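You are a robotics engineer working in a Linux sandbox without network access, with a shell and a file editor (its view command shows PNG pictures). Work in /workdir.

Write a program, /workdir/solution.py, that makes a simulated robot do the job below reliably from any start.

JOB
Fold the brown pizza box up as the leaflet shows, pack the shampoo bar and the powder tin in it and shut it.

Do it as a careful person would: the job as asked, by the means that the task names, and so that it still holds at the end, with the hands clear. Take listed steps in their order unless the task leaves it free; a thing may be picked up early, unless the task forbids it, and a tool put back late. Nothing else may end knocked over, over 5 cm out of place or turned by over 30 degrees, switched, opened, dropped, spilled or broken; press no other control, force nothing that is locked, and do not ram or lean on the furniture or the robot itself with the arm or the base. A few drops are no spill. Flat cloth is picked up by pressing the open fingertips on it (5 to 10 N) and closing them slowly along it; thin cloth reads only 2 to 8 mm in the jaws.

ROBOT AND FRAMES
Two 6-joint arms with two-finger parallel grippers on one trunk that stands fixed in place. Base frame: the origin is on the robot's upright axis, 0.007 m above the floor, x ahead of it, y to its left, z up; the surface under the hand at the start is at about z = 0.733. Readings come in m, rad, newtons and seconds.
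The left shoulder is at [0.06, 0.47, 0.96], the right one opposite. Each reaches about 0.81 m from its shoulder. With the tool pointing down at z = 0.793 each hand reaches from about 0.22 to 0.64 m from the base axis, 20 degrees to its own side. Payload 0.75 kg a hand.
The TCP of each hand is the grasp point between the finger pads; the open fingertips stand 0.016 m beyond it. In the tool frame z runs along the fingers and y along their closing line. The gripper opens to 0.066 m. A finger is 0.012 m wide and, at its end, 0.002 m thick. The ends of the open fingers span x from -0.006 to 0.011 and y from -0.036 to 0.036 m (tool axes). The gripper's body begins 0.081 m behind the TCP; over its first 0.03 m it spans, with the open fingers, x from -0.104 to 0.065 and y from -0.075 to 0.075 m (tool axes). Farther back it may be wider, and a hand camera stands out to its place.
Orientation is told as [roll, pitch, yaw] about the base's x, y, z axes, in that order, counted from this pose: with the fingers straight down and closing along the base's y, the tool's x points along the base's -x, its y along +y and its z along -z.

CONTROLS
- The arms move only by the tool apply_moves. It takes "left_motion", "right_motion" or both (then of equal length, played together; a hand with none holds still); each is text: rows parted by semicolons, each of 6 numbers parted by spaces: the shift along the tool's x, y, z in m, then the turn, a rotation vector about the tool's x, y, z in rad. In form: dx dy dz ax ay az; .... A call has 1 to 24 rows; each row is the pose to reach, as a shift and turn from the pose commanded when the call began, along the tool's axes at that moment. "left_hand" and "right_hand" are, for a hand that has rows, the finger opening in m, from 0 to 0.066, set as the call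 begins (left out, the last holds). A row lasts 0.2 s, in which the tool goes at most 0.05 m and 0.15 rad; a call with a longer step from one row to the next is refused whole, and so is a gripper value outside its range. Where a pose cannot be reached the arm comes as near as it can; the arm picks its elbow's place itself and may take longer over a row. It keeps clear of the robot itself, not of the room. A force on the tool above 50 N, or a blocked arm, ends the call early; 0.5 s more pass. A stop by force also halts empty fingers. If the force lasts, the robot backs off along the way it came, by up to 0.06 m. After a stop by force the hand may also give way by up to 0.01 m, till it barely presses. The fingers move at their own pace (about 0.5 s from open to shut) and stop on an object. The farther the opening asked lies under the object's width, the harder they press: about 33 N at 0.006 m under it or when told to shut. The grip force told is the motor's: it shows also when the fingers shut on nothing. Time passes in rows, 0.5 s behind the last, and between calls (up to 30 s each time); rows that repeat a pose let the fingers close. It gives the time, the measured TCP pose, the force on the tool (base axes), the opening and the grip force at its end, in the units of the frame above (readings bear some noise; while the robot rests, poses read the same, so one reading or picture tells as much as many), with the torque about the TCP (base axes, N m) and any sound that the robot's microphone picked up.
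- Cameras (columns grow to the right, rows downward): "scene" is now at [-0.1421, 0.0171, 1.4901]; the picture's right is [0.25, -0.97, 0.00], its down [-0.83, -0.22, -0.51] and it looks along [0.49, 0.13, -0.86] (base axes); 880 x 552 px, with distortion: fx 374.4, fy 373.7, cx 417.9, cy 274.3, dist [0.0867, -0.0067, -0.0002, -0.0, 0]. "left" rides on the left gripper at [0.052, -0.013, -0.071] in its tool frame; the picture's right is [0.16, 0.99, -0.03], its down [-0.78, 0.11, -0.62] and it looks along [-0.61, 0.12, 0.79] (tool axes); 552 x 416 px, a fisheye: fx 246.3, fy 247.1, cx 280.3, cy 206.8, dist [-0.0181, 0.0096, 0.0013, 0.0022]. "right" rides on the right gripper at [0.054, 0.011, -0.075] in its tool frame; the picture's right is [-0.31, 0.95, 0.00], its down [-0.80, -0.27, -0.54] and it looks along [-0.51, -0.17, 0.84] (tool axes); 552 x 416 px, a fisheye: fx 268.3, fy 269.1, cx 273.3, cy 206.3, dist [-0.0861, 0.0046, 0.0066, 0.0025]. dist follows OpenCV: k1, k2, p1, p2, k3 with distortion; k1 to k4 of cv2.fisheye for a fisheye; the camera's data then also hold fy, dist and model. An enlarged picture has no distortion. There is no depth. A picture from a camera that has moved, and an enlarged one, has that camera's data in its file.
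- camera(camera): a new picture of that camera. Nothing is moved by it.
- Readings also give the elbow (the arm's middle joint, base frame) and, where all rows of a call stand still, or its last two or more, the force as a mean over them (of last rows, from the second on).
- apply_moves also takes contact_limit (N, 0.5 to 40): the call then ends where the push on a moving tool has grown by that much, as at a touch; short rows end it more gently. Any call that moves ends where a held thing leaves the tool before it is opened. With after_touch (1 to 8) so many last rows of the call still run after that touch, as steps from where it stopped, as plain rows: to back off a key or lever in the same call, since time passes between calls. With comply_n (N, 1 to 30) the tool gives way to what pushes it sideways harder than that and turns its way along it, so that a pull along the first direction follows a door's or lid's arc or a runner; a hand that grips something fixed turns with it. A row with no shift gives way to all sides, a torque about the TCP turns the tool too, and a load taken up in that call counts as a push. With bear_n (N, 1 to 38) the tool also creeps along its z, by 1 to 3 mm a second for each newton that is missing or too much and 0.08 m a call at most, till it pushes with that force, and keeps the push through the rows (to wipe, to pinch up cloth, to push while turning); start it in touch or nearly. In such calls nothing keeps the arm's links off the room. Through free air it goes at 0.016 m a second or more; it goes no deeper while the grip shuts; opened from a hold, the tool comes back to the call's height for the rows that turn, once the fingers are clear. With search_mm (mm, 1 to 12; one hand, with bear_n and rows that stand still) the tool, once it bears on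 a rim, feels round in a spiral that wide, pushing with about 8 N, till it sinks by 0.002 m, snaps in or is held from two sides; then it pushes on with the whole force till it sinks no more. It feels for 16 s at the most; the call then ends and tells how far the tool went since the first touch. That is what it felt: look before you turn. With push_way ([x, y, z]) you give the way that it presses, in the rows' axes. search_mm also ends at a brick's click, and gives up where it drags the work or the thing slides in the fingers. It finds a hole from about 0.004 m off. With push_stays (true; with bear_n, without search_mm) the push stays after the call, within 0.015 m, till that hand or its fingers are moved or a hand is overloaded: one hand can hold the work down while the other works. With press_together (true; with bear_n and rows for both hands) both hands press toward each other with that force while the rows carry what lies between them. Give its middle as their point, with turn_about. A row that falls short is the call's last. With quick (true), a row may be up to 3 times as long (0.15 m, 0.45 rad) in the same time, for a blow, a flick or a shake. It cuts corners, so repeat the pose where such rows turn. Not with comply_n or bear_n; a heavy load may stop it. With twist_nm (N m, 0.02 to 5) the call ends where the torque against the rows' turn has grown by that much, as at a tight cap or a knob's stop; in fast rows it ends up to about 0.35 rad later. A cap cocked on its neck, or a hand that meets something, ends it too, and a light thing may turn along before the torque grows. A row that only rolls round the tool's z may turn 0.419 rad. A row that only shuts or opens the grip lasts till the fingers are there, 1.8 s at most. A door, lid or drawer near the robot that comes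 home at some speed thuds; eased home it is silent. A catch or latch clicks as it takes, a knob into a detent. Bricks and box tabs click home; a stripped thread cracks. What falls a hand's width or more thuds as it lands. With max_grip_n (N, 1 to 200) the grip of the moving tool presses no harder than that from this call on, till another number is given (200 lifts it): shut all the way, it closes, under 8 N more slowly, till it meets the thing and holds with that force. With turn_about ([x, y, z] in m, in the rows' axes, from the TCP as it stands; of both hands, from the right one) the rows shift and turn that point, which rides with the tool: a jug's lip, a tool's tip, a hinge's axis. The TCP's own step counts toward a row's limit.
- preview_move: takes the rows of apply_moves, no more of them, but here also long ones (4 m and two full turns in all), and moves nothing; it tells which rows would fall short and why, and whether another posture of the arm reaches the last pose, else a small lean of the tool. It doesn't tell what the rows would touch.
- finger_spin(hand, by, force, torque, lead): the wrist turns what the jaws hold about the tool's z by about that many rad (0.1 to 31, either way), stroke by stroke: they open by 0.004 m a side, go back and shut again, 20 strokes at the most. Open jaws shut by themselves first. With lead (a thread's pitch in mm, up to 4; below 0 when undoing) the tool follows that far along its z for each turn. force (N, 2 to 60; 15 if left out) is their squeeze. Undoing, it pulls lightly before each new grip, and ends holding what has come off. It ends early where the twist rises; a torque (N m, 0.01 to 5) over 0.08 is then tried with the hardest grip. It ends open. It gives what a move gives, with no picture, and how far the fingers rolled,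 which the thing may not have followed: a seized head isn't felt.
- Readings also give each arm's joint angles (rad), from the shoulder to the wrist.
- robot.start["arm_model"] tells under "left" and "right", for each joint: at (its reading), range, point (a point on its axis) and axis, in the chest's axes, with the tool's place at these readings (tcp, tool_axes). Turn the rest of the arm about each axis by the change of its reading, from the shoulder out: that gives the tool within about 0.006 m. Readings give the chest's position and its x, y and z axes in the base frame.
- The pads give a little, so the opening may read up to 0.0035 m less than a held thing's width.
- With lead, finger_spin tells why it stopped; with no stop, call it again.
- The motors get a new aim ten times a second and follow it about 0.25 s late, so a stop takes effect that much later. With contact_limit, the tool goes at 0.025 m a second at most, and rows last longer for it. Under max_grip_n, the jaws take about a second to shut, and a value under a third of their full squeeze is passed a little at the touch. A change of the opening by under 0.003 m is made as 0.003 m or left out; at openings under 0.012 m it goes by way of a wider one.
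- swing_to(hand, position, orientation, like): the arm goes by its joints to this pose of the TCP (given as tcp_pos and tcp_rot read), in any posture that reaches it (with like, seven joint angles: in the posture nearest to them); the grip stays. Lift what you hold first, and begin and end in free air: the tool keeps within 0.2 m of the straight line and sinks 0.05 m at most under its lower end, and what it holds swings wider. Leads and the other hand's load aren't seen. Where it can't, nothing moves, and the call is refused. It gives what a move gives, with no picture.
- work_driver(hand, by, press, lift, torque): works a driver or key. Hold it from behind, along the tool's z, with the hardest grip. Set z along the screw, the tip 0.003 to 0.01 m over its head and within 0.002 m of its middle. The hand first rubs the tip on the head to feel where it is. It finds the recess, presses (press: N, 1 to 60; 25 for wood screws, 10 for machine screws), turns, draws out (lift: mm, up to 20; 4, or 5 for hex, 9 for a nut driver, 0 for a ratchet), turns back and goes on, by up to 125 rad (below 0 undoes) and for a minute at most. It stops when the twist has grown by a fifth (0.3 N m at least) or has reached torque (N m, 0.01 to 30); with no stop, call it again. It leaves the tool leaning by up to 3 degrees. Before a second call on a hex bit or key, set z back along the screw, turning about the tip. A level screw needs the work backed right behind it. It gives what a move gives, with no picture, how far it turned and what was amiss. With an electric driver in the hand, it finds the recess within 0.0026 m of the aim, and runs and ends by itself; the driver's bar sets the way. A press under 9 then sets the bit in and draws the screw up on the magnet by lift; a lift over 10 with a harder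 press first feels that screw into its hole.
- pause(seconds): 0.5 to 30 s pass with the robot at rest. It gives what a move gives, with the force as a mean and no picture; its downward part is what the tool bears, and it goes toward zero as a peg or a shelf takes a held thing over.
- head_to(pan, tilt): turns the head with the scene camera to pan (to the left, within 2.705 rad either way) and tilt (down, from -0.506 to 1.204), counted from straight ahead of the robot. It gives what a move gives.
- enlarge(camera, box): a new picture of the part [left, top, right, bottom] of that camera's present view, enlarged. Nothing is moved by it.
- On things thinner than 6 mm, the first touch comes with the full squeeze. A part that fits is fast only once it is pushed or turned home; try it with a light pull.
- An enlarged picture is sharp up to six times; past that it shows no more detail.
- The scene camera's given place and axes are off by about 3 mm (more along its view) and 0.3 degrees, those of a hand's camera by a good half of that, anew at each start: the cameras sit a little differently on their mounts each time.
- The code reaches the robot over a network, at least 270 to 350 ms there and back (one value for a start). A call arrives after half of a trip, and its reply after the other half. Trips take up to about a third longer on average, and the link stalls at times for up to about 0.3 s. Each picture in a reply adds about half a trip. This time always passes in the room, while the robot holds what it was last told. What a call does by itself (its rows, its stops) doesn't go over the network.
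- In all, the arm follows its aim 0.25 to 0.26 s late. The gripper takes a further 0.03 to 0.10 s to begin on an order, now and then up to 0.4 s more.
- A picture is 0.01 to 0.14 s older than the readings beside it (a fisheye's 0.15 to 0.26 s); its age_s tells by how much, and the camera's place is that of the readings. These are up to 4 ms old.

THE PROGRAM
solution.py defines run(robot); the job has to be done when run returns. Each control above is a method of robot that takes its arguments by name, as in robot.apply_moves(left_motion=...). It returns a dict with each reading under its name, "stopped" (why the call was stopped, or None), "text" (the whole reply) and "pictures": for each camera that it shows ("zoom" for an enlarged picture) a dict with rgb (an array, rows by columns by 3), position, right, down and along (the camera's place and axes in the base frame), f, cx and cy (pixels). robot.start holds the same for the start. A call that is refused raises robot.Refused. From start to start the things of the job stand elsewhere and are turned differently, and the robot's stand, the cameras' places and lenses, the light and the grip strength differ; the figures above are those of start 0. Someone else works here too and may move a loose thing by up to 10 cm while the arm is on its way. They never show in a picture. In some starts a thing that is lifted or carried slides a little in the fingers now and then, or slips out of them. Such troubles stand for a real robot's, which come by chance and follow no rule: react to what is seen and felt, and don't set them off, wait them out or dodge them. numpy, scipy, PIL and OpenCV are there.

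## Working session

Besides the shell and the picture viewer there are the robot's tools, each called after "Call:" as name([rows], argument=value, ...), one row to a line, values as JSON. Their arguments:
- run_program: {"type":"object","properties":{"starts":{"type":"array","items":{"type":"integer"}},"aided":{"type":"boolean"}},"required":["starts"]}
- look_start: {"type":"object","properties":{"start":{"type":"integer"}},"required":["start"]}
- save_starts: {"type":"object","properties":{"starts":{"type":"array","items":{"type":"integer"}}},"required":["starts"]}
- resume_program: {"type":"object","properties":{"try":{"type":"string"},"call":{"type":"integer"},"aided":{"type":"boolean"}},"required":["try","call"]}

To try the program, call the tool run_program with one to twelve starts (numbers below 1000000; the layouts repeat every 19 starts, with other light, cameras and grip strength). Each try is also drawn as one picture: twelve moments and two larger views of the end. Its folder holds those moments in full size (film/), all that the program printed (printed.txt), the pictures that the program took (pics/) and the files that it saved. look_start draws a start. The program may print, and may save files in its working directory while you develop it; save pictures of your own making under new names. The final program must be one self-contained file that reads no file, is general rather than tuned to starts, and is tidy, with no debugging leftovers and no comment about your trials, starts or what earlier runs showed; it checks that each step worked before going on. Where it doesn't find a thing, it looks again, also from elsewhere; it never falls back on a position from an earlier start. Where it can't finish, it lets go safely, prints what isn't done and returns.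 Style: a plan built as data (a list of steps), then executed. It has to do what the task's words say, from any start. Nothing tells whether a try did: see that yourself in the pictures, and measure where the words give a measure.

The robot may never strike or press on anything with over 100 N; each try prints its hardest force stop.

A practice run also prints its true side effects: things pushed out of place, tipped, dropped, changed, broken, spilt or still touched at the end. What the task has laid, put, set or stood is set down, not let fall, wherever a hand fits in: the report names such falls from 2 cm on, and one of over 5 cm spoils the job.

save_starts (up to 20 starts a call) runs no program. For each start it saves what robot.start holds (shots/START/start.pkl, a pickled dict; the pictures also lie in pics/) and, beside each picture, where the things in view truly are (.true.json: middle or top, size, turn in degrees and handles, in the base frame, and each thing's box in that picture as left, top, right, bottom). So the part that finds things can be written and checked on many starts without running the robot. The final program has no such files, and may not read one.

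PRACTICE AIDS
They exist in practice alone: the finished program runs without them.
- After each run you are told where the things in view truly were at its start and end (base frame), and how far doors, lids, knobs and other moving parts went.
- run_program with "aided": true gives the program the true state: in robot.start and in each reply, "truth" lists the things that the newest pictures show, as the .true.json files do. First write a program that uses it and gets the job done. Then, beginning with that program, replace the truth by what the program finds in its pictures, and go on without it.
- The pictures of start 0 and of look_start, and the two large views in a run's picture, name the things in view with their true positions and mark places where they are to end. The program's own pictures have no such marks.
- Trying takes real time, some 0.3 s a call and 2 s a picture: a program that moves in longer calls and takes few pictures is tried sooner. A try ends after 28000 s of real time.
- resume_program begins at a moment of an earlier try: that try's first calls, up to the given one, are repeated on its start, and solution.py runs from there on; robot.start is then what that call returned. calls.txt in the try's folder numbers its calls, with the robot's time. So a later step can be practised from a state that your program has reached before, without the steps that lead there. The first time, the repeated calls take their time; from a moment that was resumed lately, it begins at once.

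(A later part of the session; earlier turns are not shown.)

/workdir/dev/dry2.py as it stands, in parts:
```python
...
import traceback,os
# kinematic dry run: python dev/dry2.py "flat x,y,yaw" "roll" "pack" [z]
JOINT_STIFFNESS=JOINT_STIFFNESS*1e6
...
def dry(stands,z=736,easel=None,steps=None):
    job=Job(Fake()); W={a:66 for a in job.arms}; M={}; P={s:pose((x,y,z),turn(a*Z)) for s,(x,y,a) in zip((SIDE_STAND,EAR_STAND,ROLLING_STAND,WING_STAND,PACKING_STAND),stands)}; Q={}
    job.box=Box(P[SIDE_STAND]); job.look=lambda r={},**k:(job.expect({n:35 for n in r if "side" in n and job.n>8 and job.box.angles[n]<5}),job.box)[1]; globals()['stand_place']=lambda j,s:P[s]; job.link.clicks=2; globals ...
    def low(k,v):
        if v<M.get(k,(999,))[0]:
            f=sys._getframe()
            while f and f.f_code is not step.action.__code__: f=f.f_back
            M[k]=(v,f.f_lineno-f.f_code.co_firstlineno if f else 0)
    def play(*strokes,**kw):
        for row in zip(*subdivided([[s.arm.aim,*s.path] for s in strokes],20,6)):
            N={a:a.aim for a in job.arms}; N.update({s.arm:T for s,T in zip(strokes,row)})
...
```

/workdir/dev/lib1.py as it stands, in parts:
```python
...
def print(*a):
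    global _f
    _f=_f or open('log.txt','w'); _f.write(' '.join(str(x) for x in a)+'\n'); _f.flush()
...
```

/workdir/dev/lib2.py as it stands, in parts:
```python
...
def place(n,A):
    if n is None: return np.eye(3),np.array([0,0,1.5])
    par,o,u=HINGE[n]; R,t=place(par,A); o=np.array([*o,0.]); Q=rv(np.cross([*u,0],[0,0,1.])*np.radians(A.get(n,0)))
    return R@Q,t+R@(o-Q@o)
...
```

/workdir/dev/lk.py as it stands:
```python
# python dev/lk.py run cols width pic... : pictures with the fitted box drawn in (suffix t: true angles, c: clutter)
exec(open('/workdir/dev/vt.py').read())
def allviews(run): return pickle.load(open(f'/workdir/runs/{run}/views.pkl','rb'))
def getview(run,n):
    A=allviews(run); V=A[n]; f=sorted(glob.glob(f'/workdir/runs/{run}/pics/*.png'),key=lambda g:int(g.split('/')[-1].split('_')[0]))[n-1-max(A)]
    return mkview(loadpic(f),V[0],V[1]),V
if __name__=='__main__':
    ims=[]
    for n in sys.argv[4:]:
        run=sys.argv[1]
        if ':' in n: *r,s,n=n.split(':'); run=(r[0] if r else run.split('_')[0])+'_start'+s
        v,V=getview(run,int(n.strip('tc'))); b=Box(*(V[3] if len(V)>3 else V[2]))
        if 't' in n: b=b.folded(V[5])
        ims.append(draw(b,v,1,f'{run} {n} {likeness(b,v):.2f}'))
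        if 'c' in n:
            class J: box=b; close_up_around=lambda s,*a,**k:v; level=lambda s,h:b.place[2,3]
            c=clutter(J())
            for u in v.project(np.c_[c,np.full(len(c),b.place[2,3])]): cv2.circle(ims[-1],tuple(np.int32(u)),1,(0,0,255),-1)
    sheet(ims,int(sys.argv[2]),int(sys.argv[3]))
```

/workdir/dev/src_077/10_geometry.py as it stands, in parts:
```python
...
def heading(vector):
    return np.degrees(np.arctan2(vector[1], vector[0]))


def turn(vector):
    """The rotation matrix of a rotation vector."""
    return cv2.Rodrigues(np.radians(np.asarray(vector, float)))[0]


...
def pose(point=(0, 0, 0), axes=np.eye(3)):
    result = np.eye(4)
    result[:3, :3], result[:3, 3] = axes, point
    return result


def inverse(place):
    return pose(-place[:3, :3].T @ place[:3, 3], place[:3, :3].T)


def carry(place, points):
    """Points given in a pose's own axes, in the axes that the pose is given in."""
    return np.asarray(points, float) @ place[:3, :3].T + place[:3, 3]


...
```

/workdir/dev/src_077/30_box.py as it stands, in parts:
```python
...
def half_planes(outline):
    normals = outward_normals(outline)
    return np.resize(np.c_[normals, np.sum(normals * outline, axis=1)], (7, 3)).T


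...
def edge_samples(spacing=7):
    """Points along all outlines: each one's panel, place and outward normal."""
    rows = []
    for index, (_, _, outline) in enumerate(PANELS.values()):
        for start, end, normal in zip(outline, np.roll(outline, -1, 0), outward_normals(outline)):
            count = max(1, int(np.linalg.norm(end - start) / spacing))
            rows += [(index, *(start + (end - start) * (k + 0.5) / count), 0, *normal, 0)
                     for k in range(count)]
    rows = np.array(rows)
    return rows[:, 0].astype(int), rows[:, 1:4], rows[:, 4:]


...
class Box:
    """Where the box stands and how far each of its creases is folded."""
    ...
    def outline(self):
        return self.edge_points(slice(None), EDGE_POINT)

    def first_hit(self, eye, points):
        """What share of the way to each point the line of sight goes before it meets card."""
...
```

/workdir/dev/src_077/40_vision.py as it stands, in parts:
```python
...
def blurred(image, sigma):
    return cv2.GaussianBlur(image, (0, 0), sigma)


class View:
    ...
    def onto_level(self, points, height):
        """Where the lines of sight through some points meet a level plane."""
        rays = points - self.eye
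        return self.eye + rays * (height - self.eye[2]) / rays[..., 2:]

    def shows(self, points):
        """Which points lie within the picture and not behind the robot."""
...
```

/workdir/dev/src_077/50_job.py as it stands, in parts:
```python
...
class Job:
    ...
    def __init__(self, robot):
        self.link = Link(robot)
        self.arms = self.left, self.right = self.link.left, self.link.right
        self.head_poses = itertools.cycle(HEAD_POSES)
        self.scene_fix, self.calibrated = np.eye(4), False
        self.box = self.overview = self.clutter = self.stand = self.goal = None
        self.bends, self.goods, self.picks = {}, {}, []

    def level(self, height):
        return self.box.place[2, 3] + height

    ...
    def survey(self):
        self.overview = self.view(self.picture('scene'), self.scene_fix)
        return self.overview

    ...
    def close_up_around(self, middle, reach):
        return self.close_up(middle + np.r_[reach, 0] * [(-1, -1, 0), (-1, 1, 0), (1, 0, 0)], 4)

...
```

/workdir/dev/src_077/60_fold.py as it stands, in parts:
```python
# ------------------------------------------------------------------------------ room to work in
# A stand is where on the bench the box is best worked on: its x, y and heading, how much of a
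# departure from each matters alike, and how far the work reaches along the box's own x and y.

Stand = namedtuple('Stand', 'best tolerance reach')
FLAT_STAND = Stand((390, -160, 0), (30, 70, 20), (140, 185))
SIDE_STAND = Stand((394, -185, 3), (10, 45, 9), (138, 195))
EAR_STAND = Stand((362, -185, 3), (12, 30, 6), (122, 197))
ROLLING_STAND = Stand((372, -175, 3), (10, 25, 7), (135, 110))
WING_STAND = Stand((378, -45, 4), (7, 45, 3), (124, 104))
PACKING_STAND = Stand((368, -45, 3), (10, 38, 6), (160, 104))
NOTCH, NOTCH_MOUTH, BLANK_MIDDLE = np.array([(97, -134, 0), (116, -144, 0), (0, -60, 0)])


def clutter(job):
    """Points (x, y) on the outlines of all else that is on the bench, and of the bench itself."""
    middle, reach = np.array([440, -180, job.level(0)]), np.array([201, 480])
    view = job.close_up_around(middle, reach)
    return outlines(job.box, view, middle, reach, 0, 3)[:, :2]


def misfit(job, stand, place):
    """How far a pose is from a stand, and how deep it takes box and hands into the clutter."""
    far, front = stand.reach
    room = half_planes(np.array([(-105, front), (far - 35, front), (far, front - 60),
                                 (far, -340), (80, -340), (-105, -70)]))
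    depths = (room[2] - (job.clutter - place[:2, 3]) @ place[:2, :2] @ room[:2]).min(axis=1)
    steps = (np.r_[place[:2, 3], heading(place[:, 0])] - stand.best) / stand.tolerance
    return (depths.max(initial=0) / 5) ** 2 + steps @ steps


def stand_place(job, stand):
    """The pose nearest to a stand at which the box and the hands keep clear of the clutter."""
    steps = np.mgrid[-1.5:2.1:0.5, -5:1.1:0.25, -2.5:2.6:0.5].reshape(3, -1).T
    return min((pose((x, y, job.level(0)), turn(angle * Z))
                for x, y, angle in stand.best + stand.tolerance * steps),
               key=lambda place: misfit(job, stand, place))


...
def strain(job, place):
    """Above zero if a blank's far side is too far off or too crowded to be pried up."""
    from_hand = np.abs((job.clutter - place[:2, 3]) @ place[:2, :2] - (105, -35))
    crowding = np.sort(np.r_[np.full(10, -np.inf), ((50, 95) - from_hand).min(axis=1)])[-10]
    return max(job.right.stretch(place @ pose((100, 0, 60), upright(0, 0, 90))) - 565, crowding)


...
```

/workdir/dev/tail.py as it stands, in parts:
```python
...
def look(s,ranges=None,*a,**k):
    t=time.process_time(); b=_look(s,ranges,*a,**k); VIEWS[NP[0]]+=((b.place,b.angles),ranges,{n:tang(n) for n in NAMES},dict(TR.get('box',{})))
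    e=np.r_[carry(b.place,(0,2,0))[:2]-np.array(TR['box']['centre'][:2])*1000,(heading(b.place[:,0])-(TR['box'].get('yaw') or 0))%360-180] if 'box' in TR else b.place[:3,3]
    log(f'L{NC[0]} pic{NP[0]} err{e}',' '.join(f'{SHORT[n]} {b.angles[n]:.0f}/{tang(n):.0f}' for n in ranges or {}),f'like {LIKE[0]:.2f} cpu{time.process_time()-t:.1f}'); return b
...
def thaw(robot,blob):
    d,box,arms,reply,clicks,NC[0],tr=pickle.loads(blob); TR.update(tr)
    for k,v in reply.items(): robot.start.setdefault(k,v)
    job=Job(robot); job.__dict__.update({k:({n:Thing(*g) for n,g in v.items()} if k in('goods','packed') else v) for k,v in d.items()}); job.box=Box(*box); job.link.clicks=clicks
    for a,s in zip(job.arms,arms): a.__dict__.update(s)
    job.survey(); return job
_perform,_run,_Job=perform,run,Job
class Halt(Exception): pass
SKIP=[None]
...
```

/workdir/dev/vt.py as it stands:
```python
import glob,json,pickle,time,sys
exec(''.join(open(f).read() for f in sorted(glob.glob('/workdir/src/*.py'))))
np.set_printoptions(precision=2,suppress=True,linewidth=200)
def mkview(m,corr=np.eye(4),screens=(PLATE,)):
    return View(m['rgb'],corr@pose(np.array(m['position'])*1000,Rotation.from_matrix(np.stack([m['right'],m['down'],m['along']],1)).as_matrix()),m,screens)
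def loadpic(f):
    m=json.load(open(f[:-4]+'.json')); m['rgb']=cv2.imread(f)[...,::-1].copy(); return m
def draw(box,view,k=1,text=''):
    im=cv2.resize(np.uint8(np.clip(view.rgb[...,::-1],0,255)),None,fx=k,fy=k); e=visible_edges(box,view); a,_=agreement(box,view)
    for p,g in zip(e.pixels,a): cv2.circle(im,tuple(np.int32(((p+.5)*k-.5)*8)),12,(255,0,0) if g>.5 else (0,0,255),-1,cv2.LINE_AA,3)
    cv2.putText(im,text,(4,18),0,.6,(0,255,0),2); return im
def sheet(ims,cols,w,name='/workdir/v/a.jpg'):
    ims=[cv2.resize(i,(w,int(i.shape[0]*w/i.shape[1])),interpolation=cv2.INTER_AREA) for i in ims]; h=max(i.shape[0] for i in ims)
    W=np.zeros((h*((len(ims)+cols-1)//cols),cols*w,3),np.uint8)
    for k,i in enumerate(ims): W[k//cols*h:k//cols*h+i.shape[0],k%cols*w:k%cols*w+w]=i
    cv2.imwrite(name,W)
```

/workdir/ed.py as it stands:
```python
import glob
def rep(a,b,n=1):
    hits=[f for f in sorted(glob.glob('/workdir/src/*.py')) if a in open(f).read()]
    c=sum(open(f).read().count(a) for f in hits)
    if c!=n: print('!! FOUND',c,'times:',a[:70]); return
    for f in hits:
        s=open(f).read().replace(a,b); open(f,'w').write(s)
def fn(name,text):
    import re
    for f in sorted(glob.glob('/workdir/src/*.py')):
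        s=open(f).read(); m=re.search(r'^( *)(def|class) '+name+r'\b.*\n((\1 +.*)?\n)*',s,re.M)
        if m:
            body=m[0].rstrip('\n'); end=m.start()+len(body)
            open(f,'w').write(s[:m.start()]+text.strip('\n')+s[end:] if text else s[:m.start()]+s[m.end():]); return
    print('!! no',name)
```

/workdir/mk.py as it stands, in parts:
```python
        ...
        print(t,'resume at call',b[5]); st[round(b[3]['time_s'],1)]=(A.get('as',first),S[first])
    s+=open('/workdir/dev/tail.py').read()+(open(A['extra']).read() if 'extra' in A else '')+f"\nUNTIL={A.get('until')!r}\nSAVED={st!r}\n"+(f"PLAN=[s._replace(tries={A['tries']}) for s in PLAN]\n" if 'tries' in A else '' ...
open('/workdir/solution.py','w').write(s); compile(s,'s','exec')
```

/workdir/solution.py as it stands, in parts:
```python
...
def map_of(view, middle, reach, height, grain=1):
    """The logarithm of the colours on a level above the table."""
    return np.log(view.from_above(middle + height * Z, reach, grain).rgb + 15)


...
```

View /workdir/v/a.jpg

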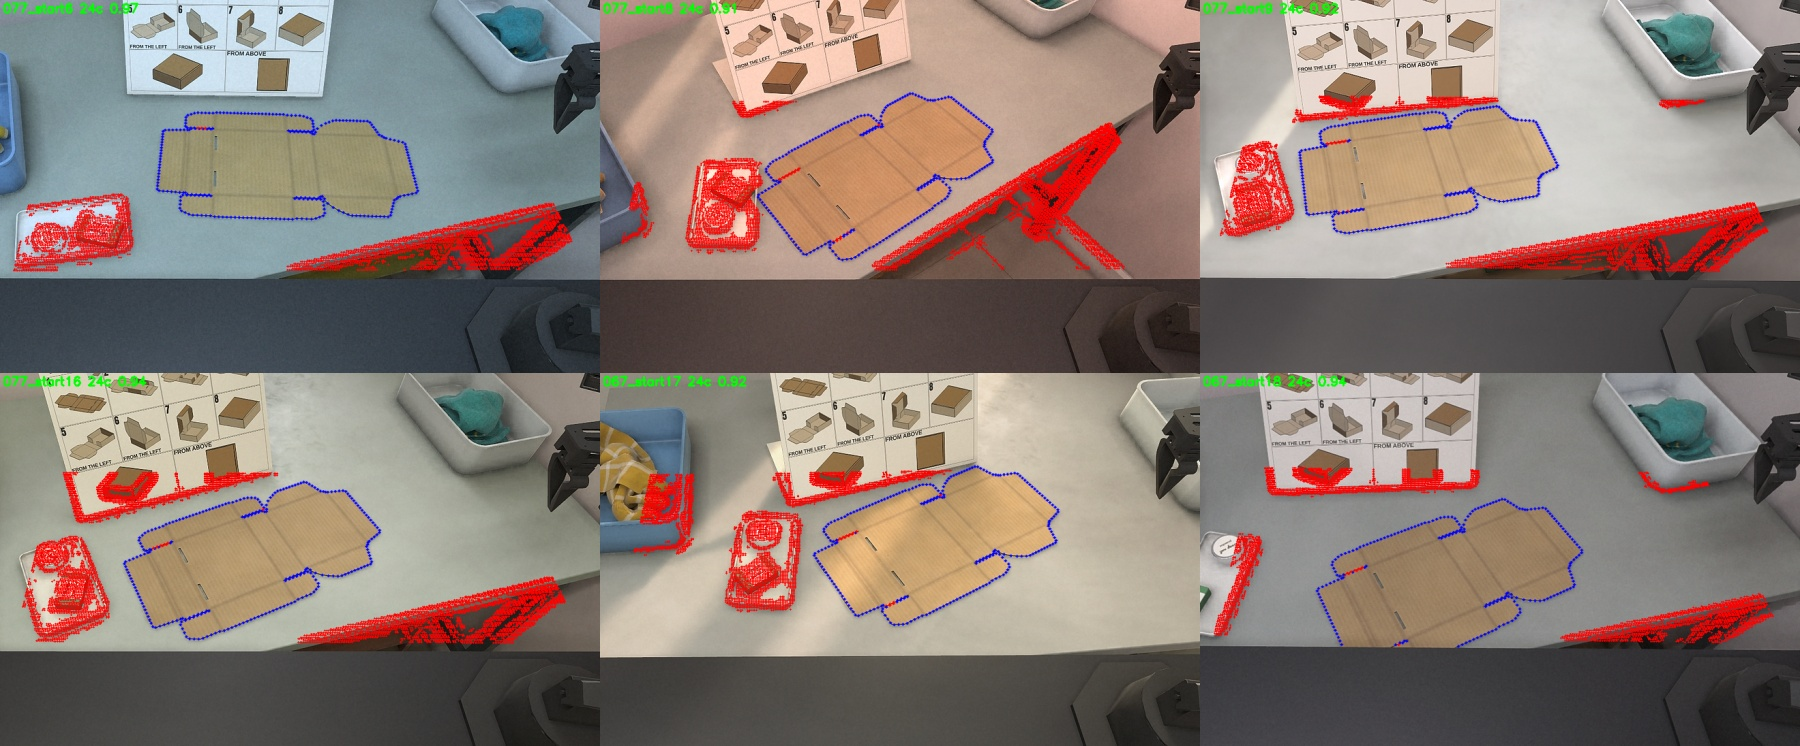

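```bash
cd /workdir && python - <<'E'
from ed import *
fn('outlines','''
def veiled(box, view, points, level):
    """Which points of a level plane show behind the box or right beside it."""
    card = cKDTree(view.onto_level(box.outline(), level))
    return (card.query(points)[0] < 14) | np.isfinite(box.first_hit(view.eye, points))


def outlines(box, view, middle, reach, height, grain):
    """Points of all long, sharp edges but the box's and the robot's, as if at one height."""
    light = map_of(view, middle, reach, height, grain).mean(axis=2)
    sharp = np.abs(blurred(light, 0.8) - blurred(light, 1.8)) > 0.02
    cells = np.argwhere(sharp)
    points = middle + np.insert(cells * grain - reach, 2, height, axis=1)
    foreign = ~veiled(box, view, points, middle[2] + height) & view.shows(points - 14 * X)
    sharp[tuple(cells.T)] = foreign
    _, labels, stats, _ = cv2.connectedComponentsWithStats(
        cv2.morphologyEx(np.uint8(sharp), cv2.MORPH_CLOSE, np.ones((3, 3))))
    return points[foreign & (stats[labels[tuple(cells.T)], cv2.CC_STAT_AREA] > 120)]
''')
fn('clutter','''
def clutter(job):
    """Points on the outlines of all else that is on the bench, and of the bench itself.

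    Those that the box has come to hide are kept from the last look.
    """
    middle, reach = np.array([440, -180, job.level(0)]), np.array([201, 480])
    view = job.close_up_around(middle, reach)
    return np.vstack([outlines(job.box, view, middle, reach, 0, 3),
                      job.clutter[veiled(job.box, view, job.clutter, middle[2])]])
''')
rep("self.box = self.overview = self.clutter = self.stand = self.goal = None\n        self.bends, self.goods, self.picks = {}, {}, []",
    "self.box = self.overview = self.stand = self.goal = None\n        self.clutter, self.bends, self.goods, self.picks = np.empty((0, 3)), {}, {}, []")
rep('''# A stand is where on the bench the box is best worked on: its x, y and heading, how much of a
# departure from each matters alike, and how far the work reaches along the box's own x and y.

Stand = namedtuple('Stand', 'best tolerance reach')
FLAT_STAND = Stand((390, -160, 0), (30, 70, 20), (140, 185))
SIDE_STAND = Stand((394, -185, 3), (10, 45, 9), (138, 195))
EAR_STAND = Stand((362, -185, 3), (12, 30, 6), (122, 197))
ROLLING_STAND = Stand((372, -175, 3), (10, 25, 7), (135, 110))
WING_STAND = Stand((378, -45, 4), (7, 45, 3), (124, 104))
PACKING_STAND = Stand((368, -45, 3), (10, 38, 6), (160, 104))
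''','''# A stand is where on the bench the box is best worked on. It tells where along the box's y the
# work lies, the best x, y and heading for that point, how much of a departure from each matters
# alike, and how far the work reaches along the box's own x and y.

Stand = namedtuple('Stand', 'focus best tolerance reach')
FLAT_STAND = Stand(0, (390, -160, 0), (30, 70, 20), (140, 185))
SIDE_STAND = Stand(-92, (398, -277, 3), (10, 45, 9), (138, 195))
EAR_STAND = Stand(0, (362, -185, 3), (12, 30, 6), (122, 197))
ROLLING_STAND = Stand(0, (372, -175, 3), (10, 25, 7), (135, 110))
WING_STAND = Stand(0, (378, -45, 4), (7, 45, 3), (124, 104))
PACKING_STAND = Stand(0, (368, -45, 3), (10, 38, 6), (155, 104))
''')
fn('misfit','''
def misfit(job, stand, place):
    """How far a pose is from a stand, and how deep it takes box and hands into the clutter."""
    far, front = stand.reach
    room = half_planes(np.array([(-105, front), (far - 35, front), (far, front - 60),
                                 (far, -340), (80, -340), (-105, -70)]))
    depths = (room[2] - carry(inverse(place), job.clutter)[:, :2] @ room[:2]).min(axis=1)
    spot = np.r_[carry(place, stand.focus * Y)[:2], heading(place[:, 0])]
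    return (depths.max(initial=0) / 5) ** 2 + np.sum(((spot - stand.best) / stand.tolerance) ** 2)
''')
rep("return min((pose((x, y, job.level(0)), turn(angle * Z))\n","return min((pose((x, y, job.level(0)), turn(angle * Z)) @ pose(-stand.focus * Y)\n")
rep("from_hand = np.abs((job.clutter - place[:2, 3]) @ place[:2, :2] - (105, -35))","from_hand = np.abs(carry(inverse(place), job.clutter)[:, :2] - (105, -35))")
s=open('dev/lk.py').read().replace("class J: box=b;","class J: box=b; clutter=np.empty((0,3));").replace("np.c_[c,np.full(len(c),b.place[2,3])]","c"); open('dev/lk.py','w').write(s)
s=open('dev/dry2.py').read().replace("np.zeros((0,2))","np.zeros((0,3))"); open('dev/dry2.py','w').write(s)
s=open('dev/tail.py').read().replace("job.survey(); return job","job.survey()\n    if job.clutter is None or job.clutter.shape[1]==2: job.clutter=np.empty((0,3)) if job.clutter is None else np.insert(job.clutter,2,job.level(0),axis=1)\n    return job"); open('dev/tail.py','w').write(s)
E
cat > dev/st2.py <<'E'
# stands chosen from each layout's first look
__name__='x'; exec(open('/workdir/dev/lk.py').read())
for s in range(19):
    run=[r for r in ('077','068','067') if glob.glob(f'/workdir/runs/{r}_start{s}/views.pkl')][0]+f'_start{s}'
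    v,V=getview(run,24); b=Box(*V[2])
    class J: box=b; clutter=np.empty((0,3)); close_up_around=lambda s,*a,**k:v; level=lambda s,h:b.place[2,3]
    j=J(); j.clutter=clutter(j); o=''
    for st in (SIDE_STAND,EAR_STAND,ROLLING_STAND,WING_STAND,PACKING_STAND):
        p=stand_place(j,st); d=5*misfit(j,st._replace(tolerance=(1e9,)*3),p)**.5
        o+=f' ({p[0,3]:.0f},{p[1,3]:.0f},{heading(p[:,0]):.0f})d{d:.0f}'
    print(s,o)
E
python dev/st2.py
```

```text
0  (408,-152,-6)d2 (362,-185,3)d0 (372,-175,-0)d1 (378,-45,4)d0 (368,-45,3)d0
1  (414,-303,-20)d19 (356,-298,-3)d0 (372,-212,-7)d2 (368,-202,-4)d6 (363,-197,-9)d7
2  (393,-185,3)d0 (362,-185,3)d0 (372,-175,3)d0 (378,-45,4)d0 (368,-45,3)d0
3  (371,-298,7)d9 (362,-252,3)d1 (362,-169,-4)d3 (368,-158,2)d4 (353,-150,-3)d13
4  (393,-185,3)d0 (362,-185,3)d0 (372,-175,3)d0 (378,-45,4)d0 (368,-45,3)d0
5  (393,-185,3)d0 (362,-185,3)d0 (372,-175,3)d0 (378,-45,4)d0 (368,-45,3)d0
6  (393,-185,3)d0 (368,-178,3)d3 (372,-175,3)d0 (378,-45,4)d0 (368,-45,3)d0
7  (407,-143,-15)d2 (356,-185,-3)d2 (367,-169,-7)d1 (374,-22,1)d4 (368,-45,-6)d0
8  (400,-140,-2)d2 (386,-155,15)d14 (392,-150,13)d9 (378,-56,4)d0 (368,-54,3)d0
9  (393,-185,3)d0 (374,-155,6)d3 (377,-162,6)d1 (378,-45,4)d0 (368,-45,3)d0
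10  (393,-185,3)d0 (362,-185,3)d0 (372,-175,3)d0 (378,-45,4)d0 (368,-45,3)d0
11  (381,-186,7)d0 (362,-185,3)d0 (372,-175,3)d0 (378,-68,4)d2 (358,-74,0)d4
12  (393,-196,3)d0 (362,-192,3)d1 (372,-175,3)d0 (378,-101,4)d0 (368,-102,3)d0
13  (390,-185,-2)d1 (362,-185,3)d0 (372,-175,3)d0 (378,-45,4)d0 (368,-45,0)d0
14  (393,-185,3)d0 (362,-185,3)d0 (372,-175,3)d0 (378,-45,4)d0 (368,-45,3)d0
15  (393,-185,3)d0 (362,-185,3)d0 (372,-175,3)d0 (378,-45,4)d0 (368,-45,3)d0
16  (393,-185,3)d0 (368,-178,3)d0 (372,-175,3)d0 (378,-45,4)d0 (368,-45,3)d0
17  (393,-219,3)d0 (362,-208,0)d2 (372,-175,3)d0 (378,-124,4)d0 (368,-112,-3)d2
18  (393,-185,3)d0 (362,-185,3)d0 (372,-175,3)d0 (378,-45,4)d0 (368,-45,3)d0
```

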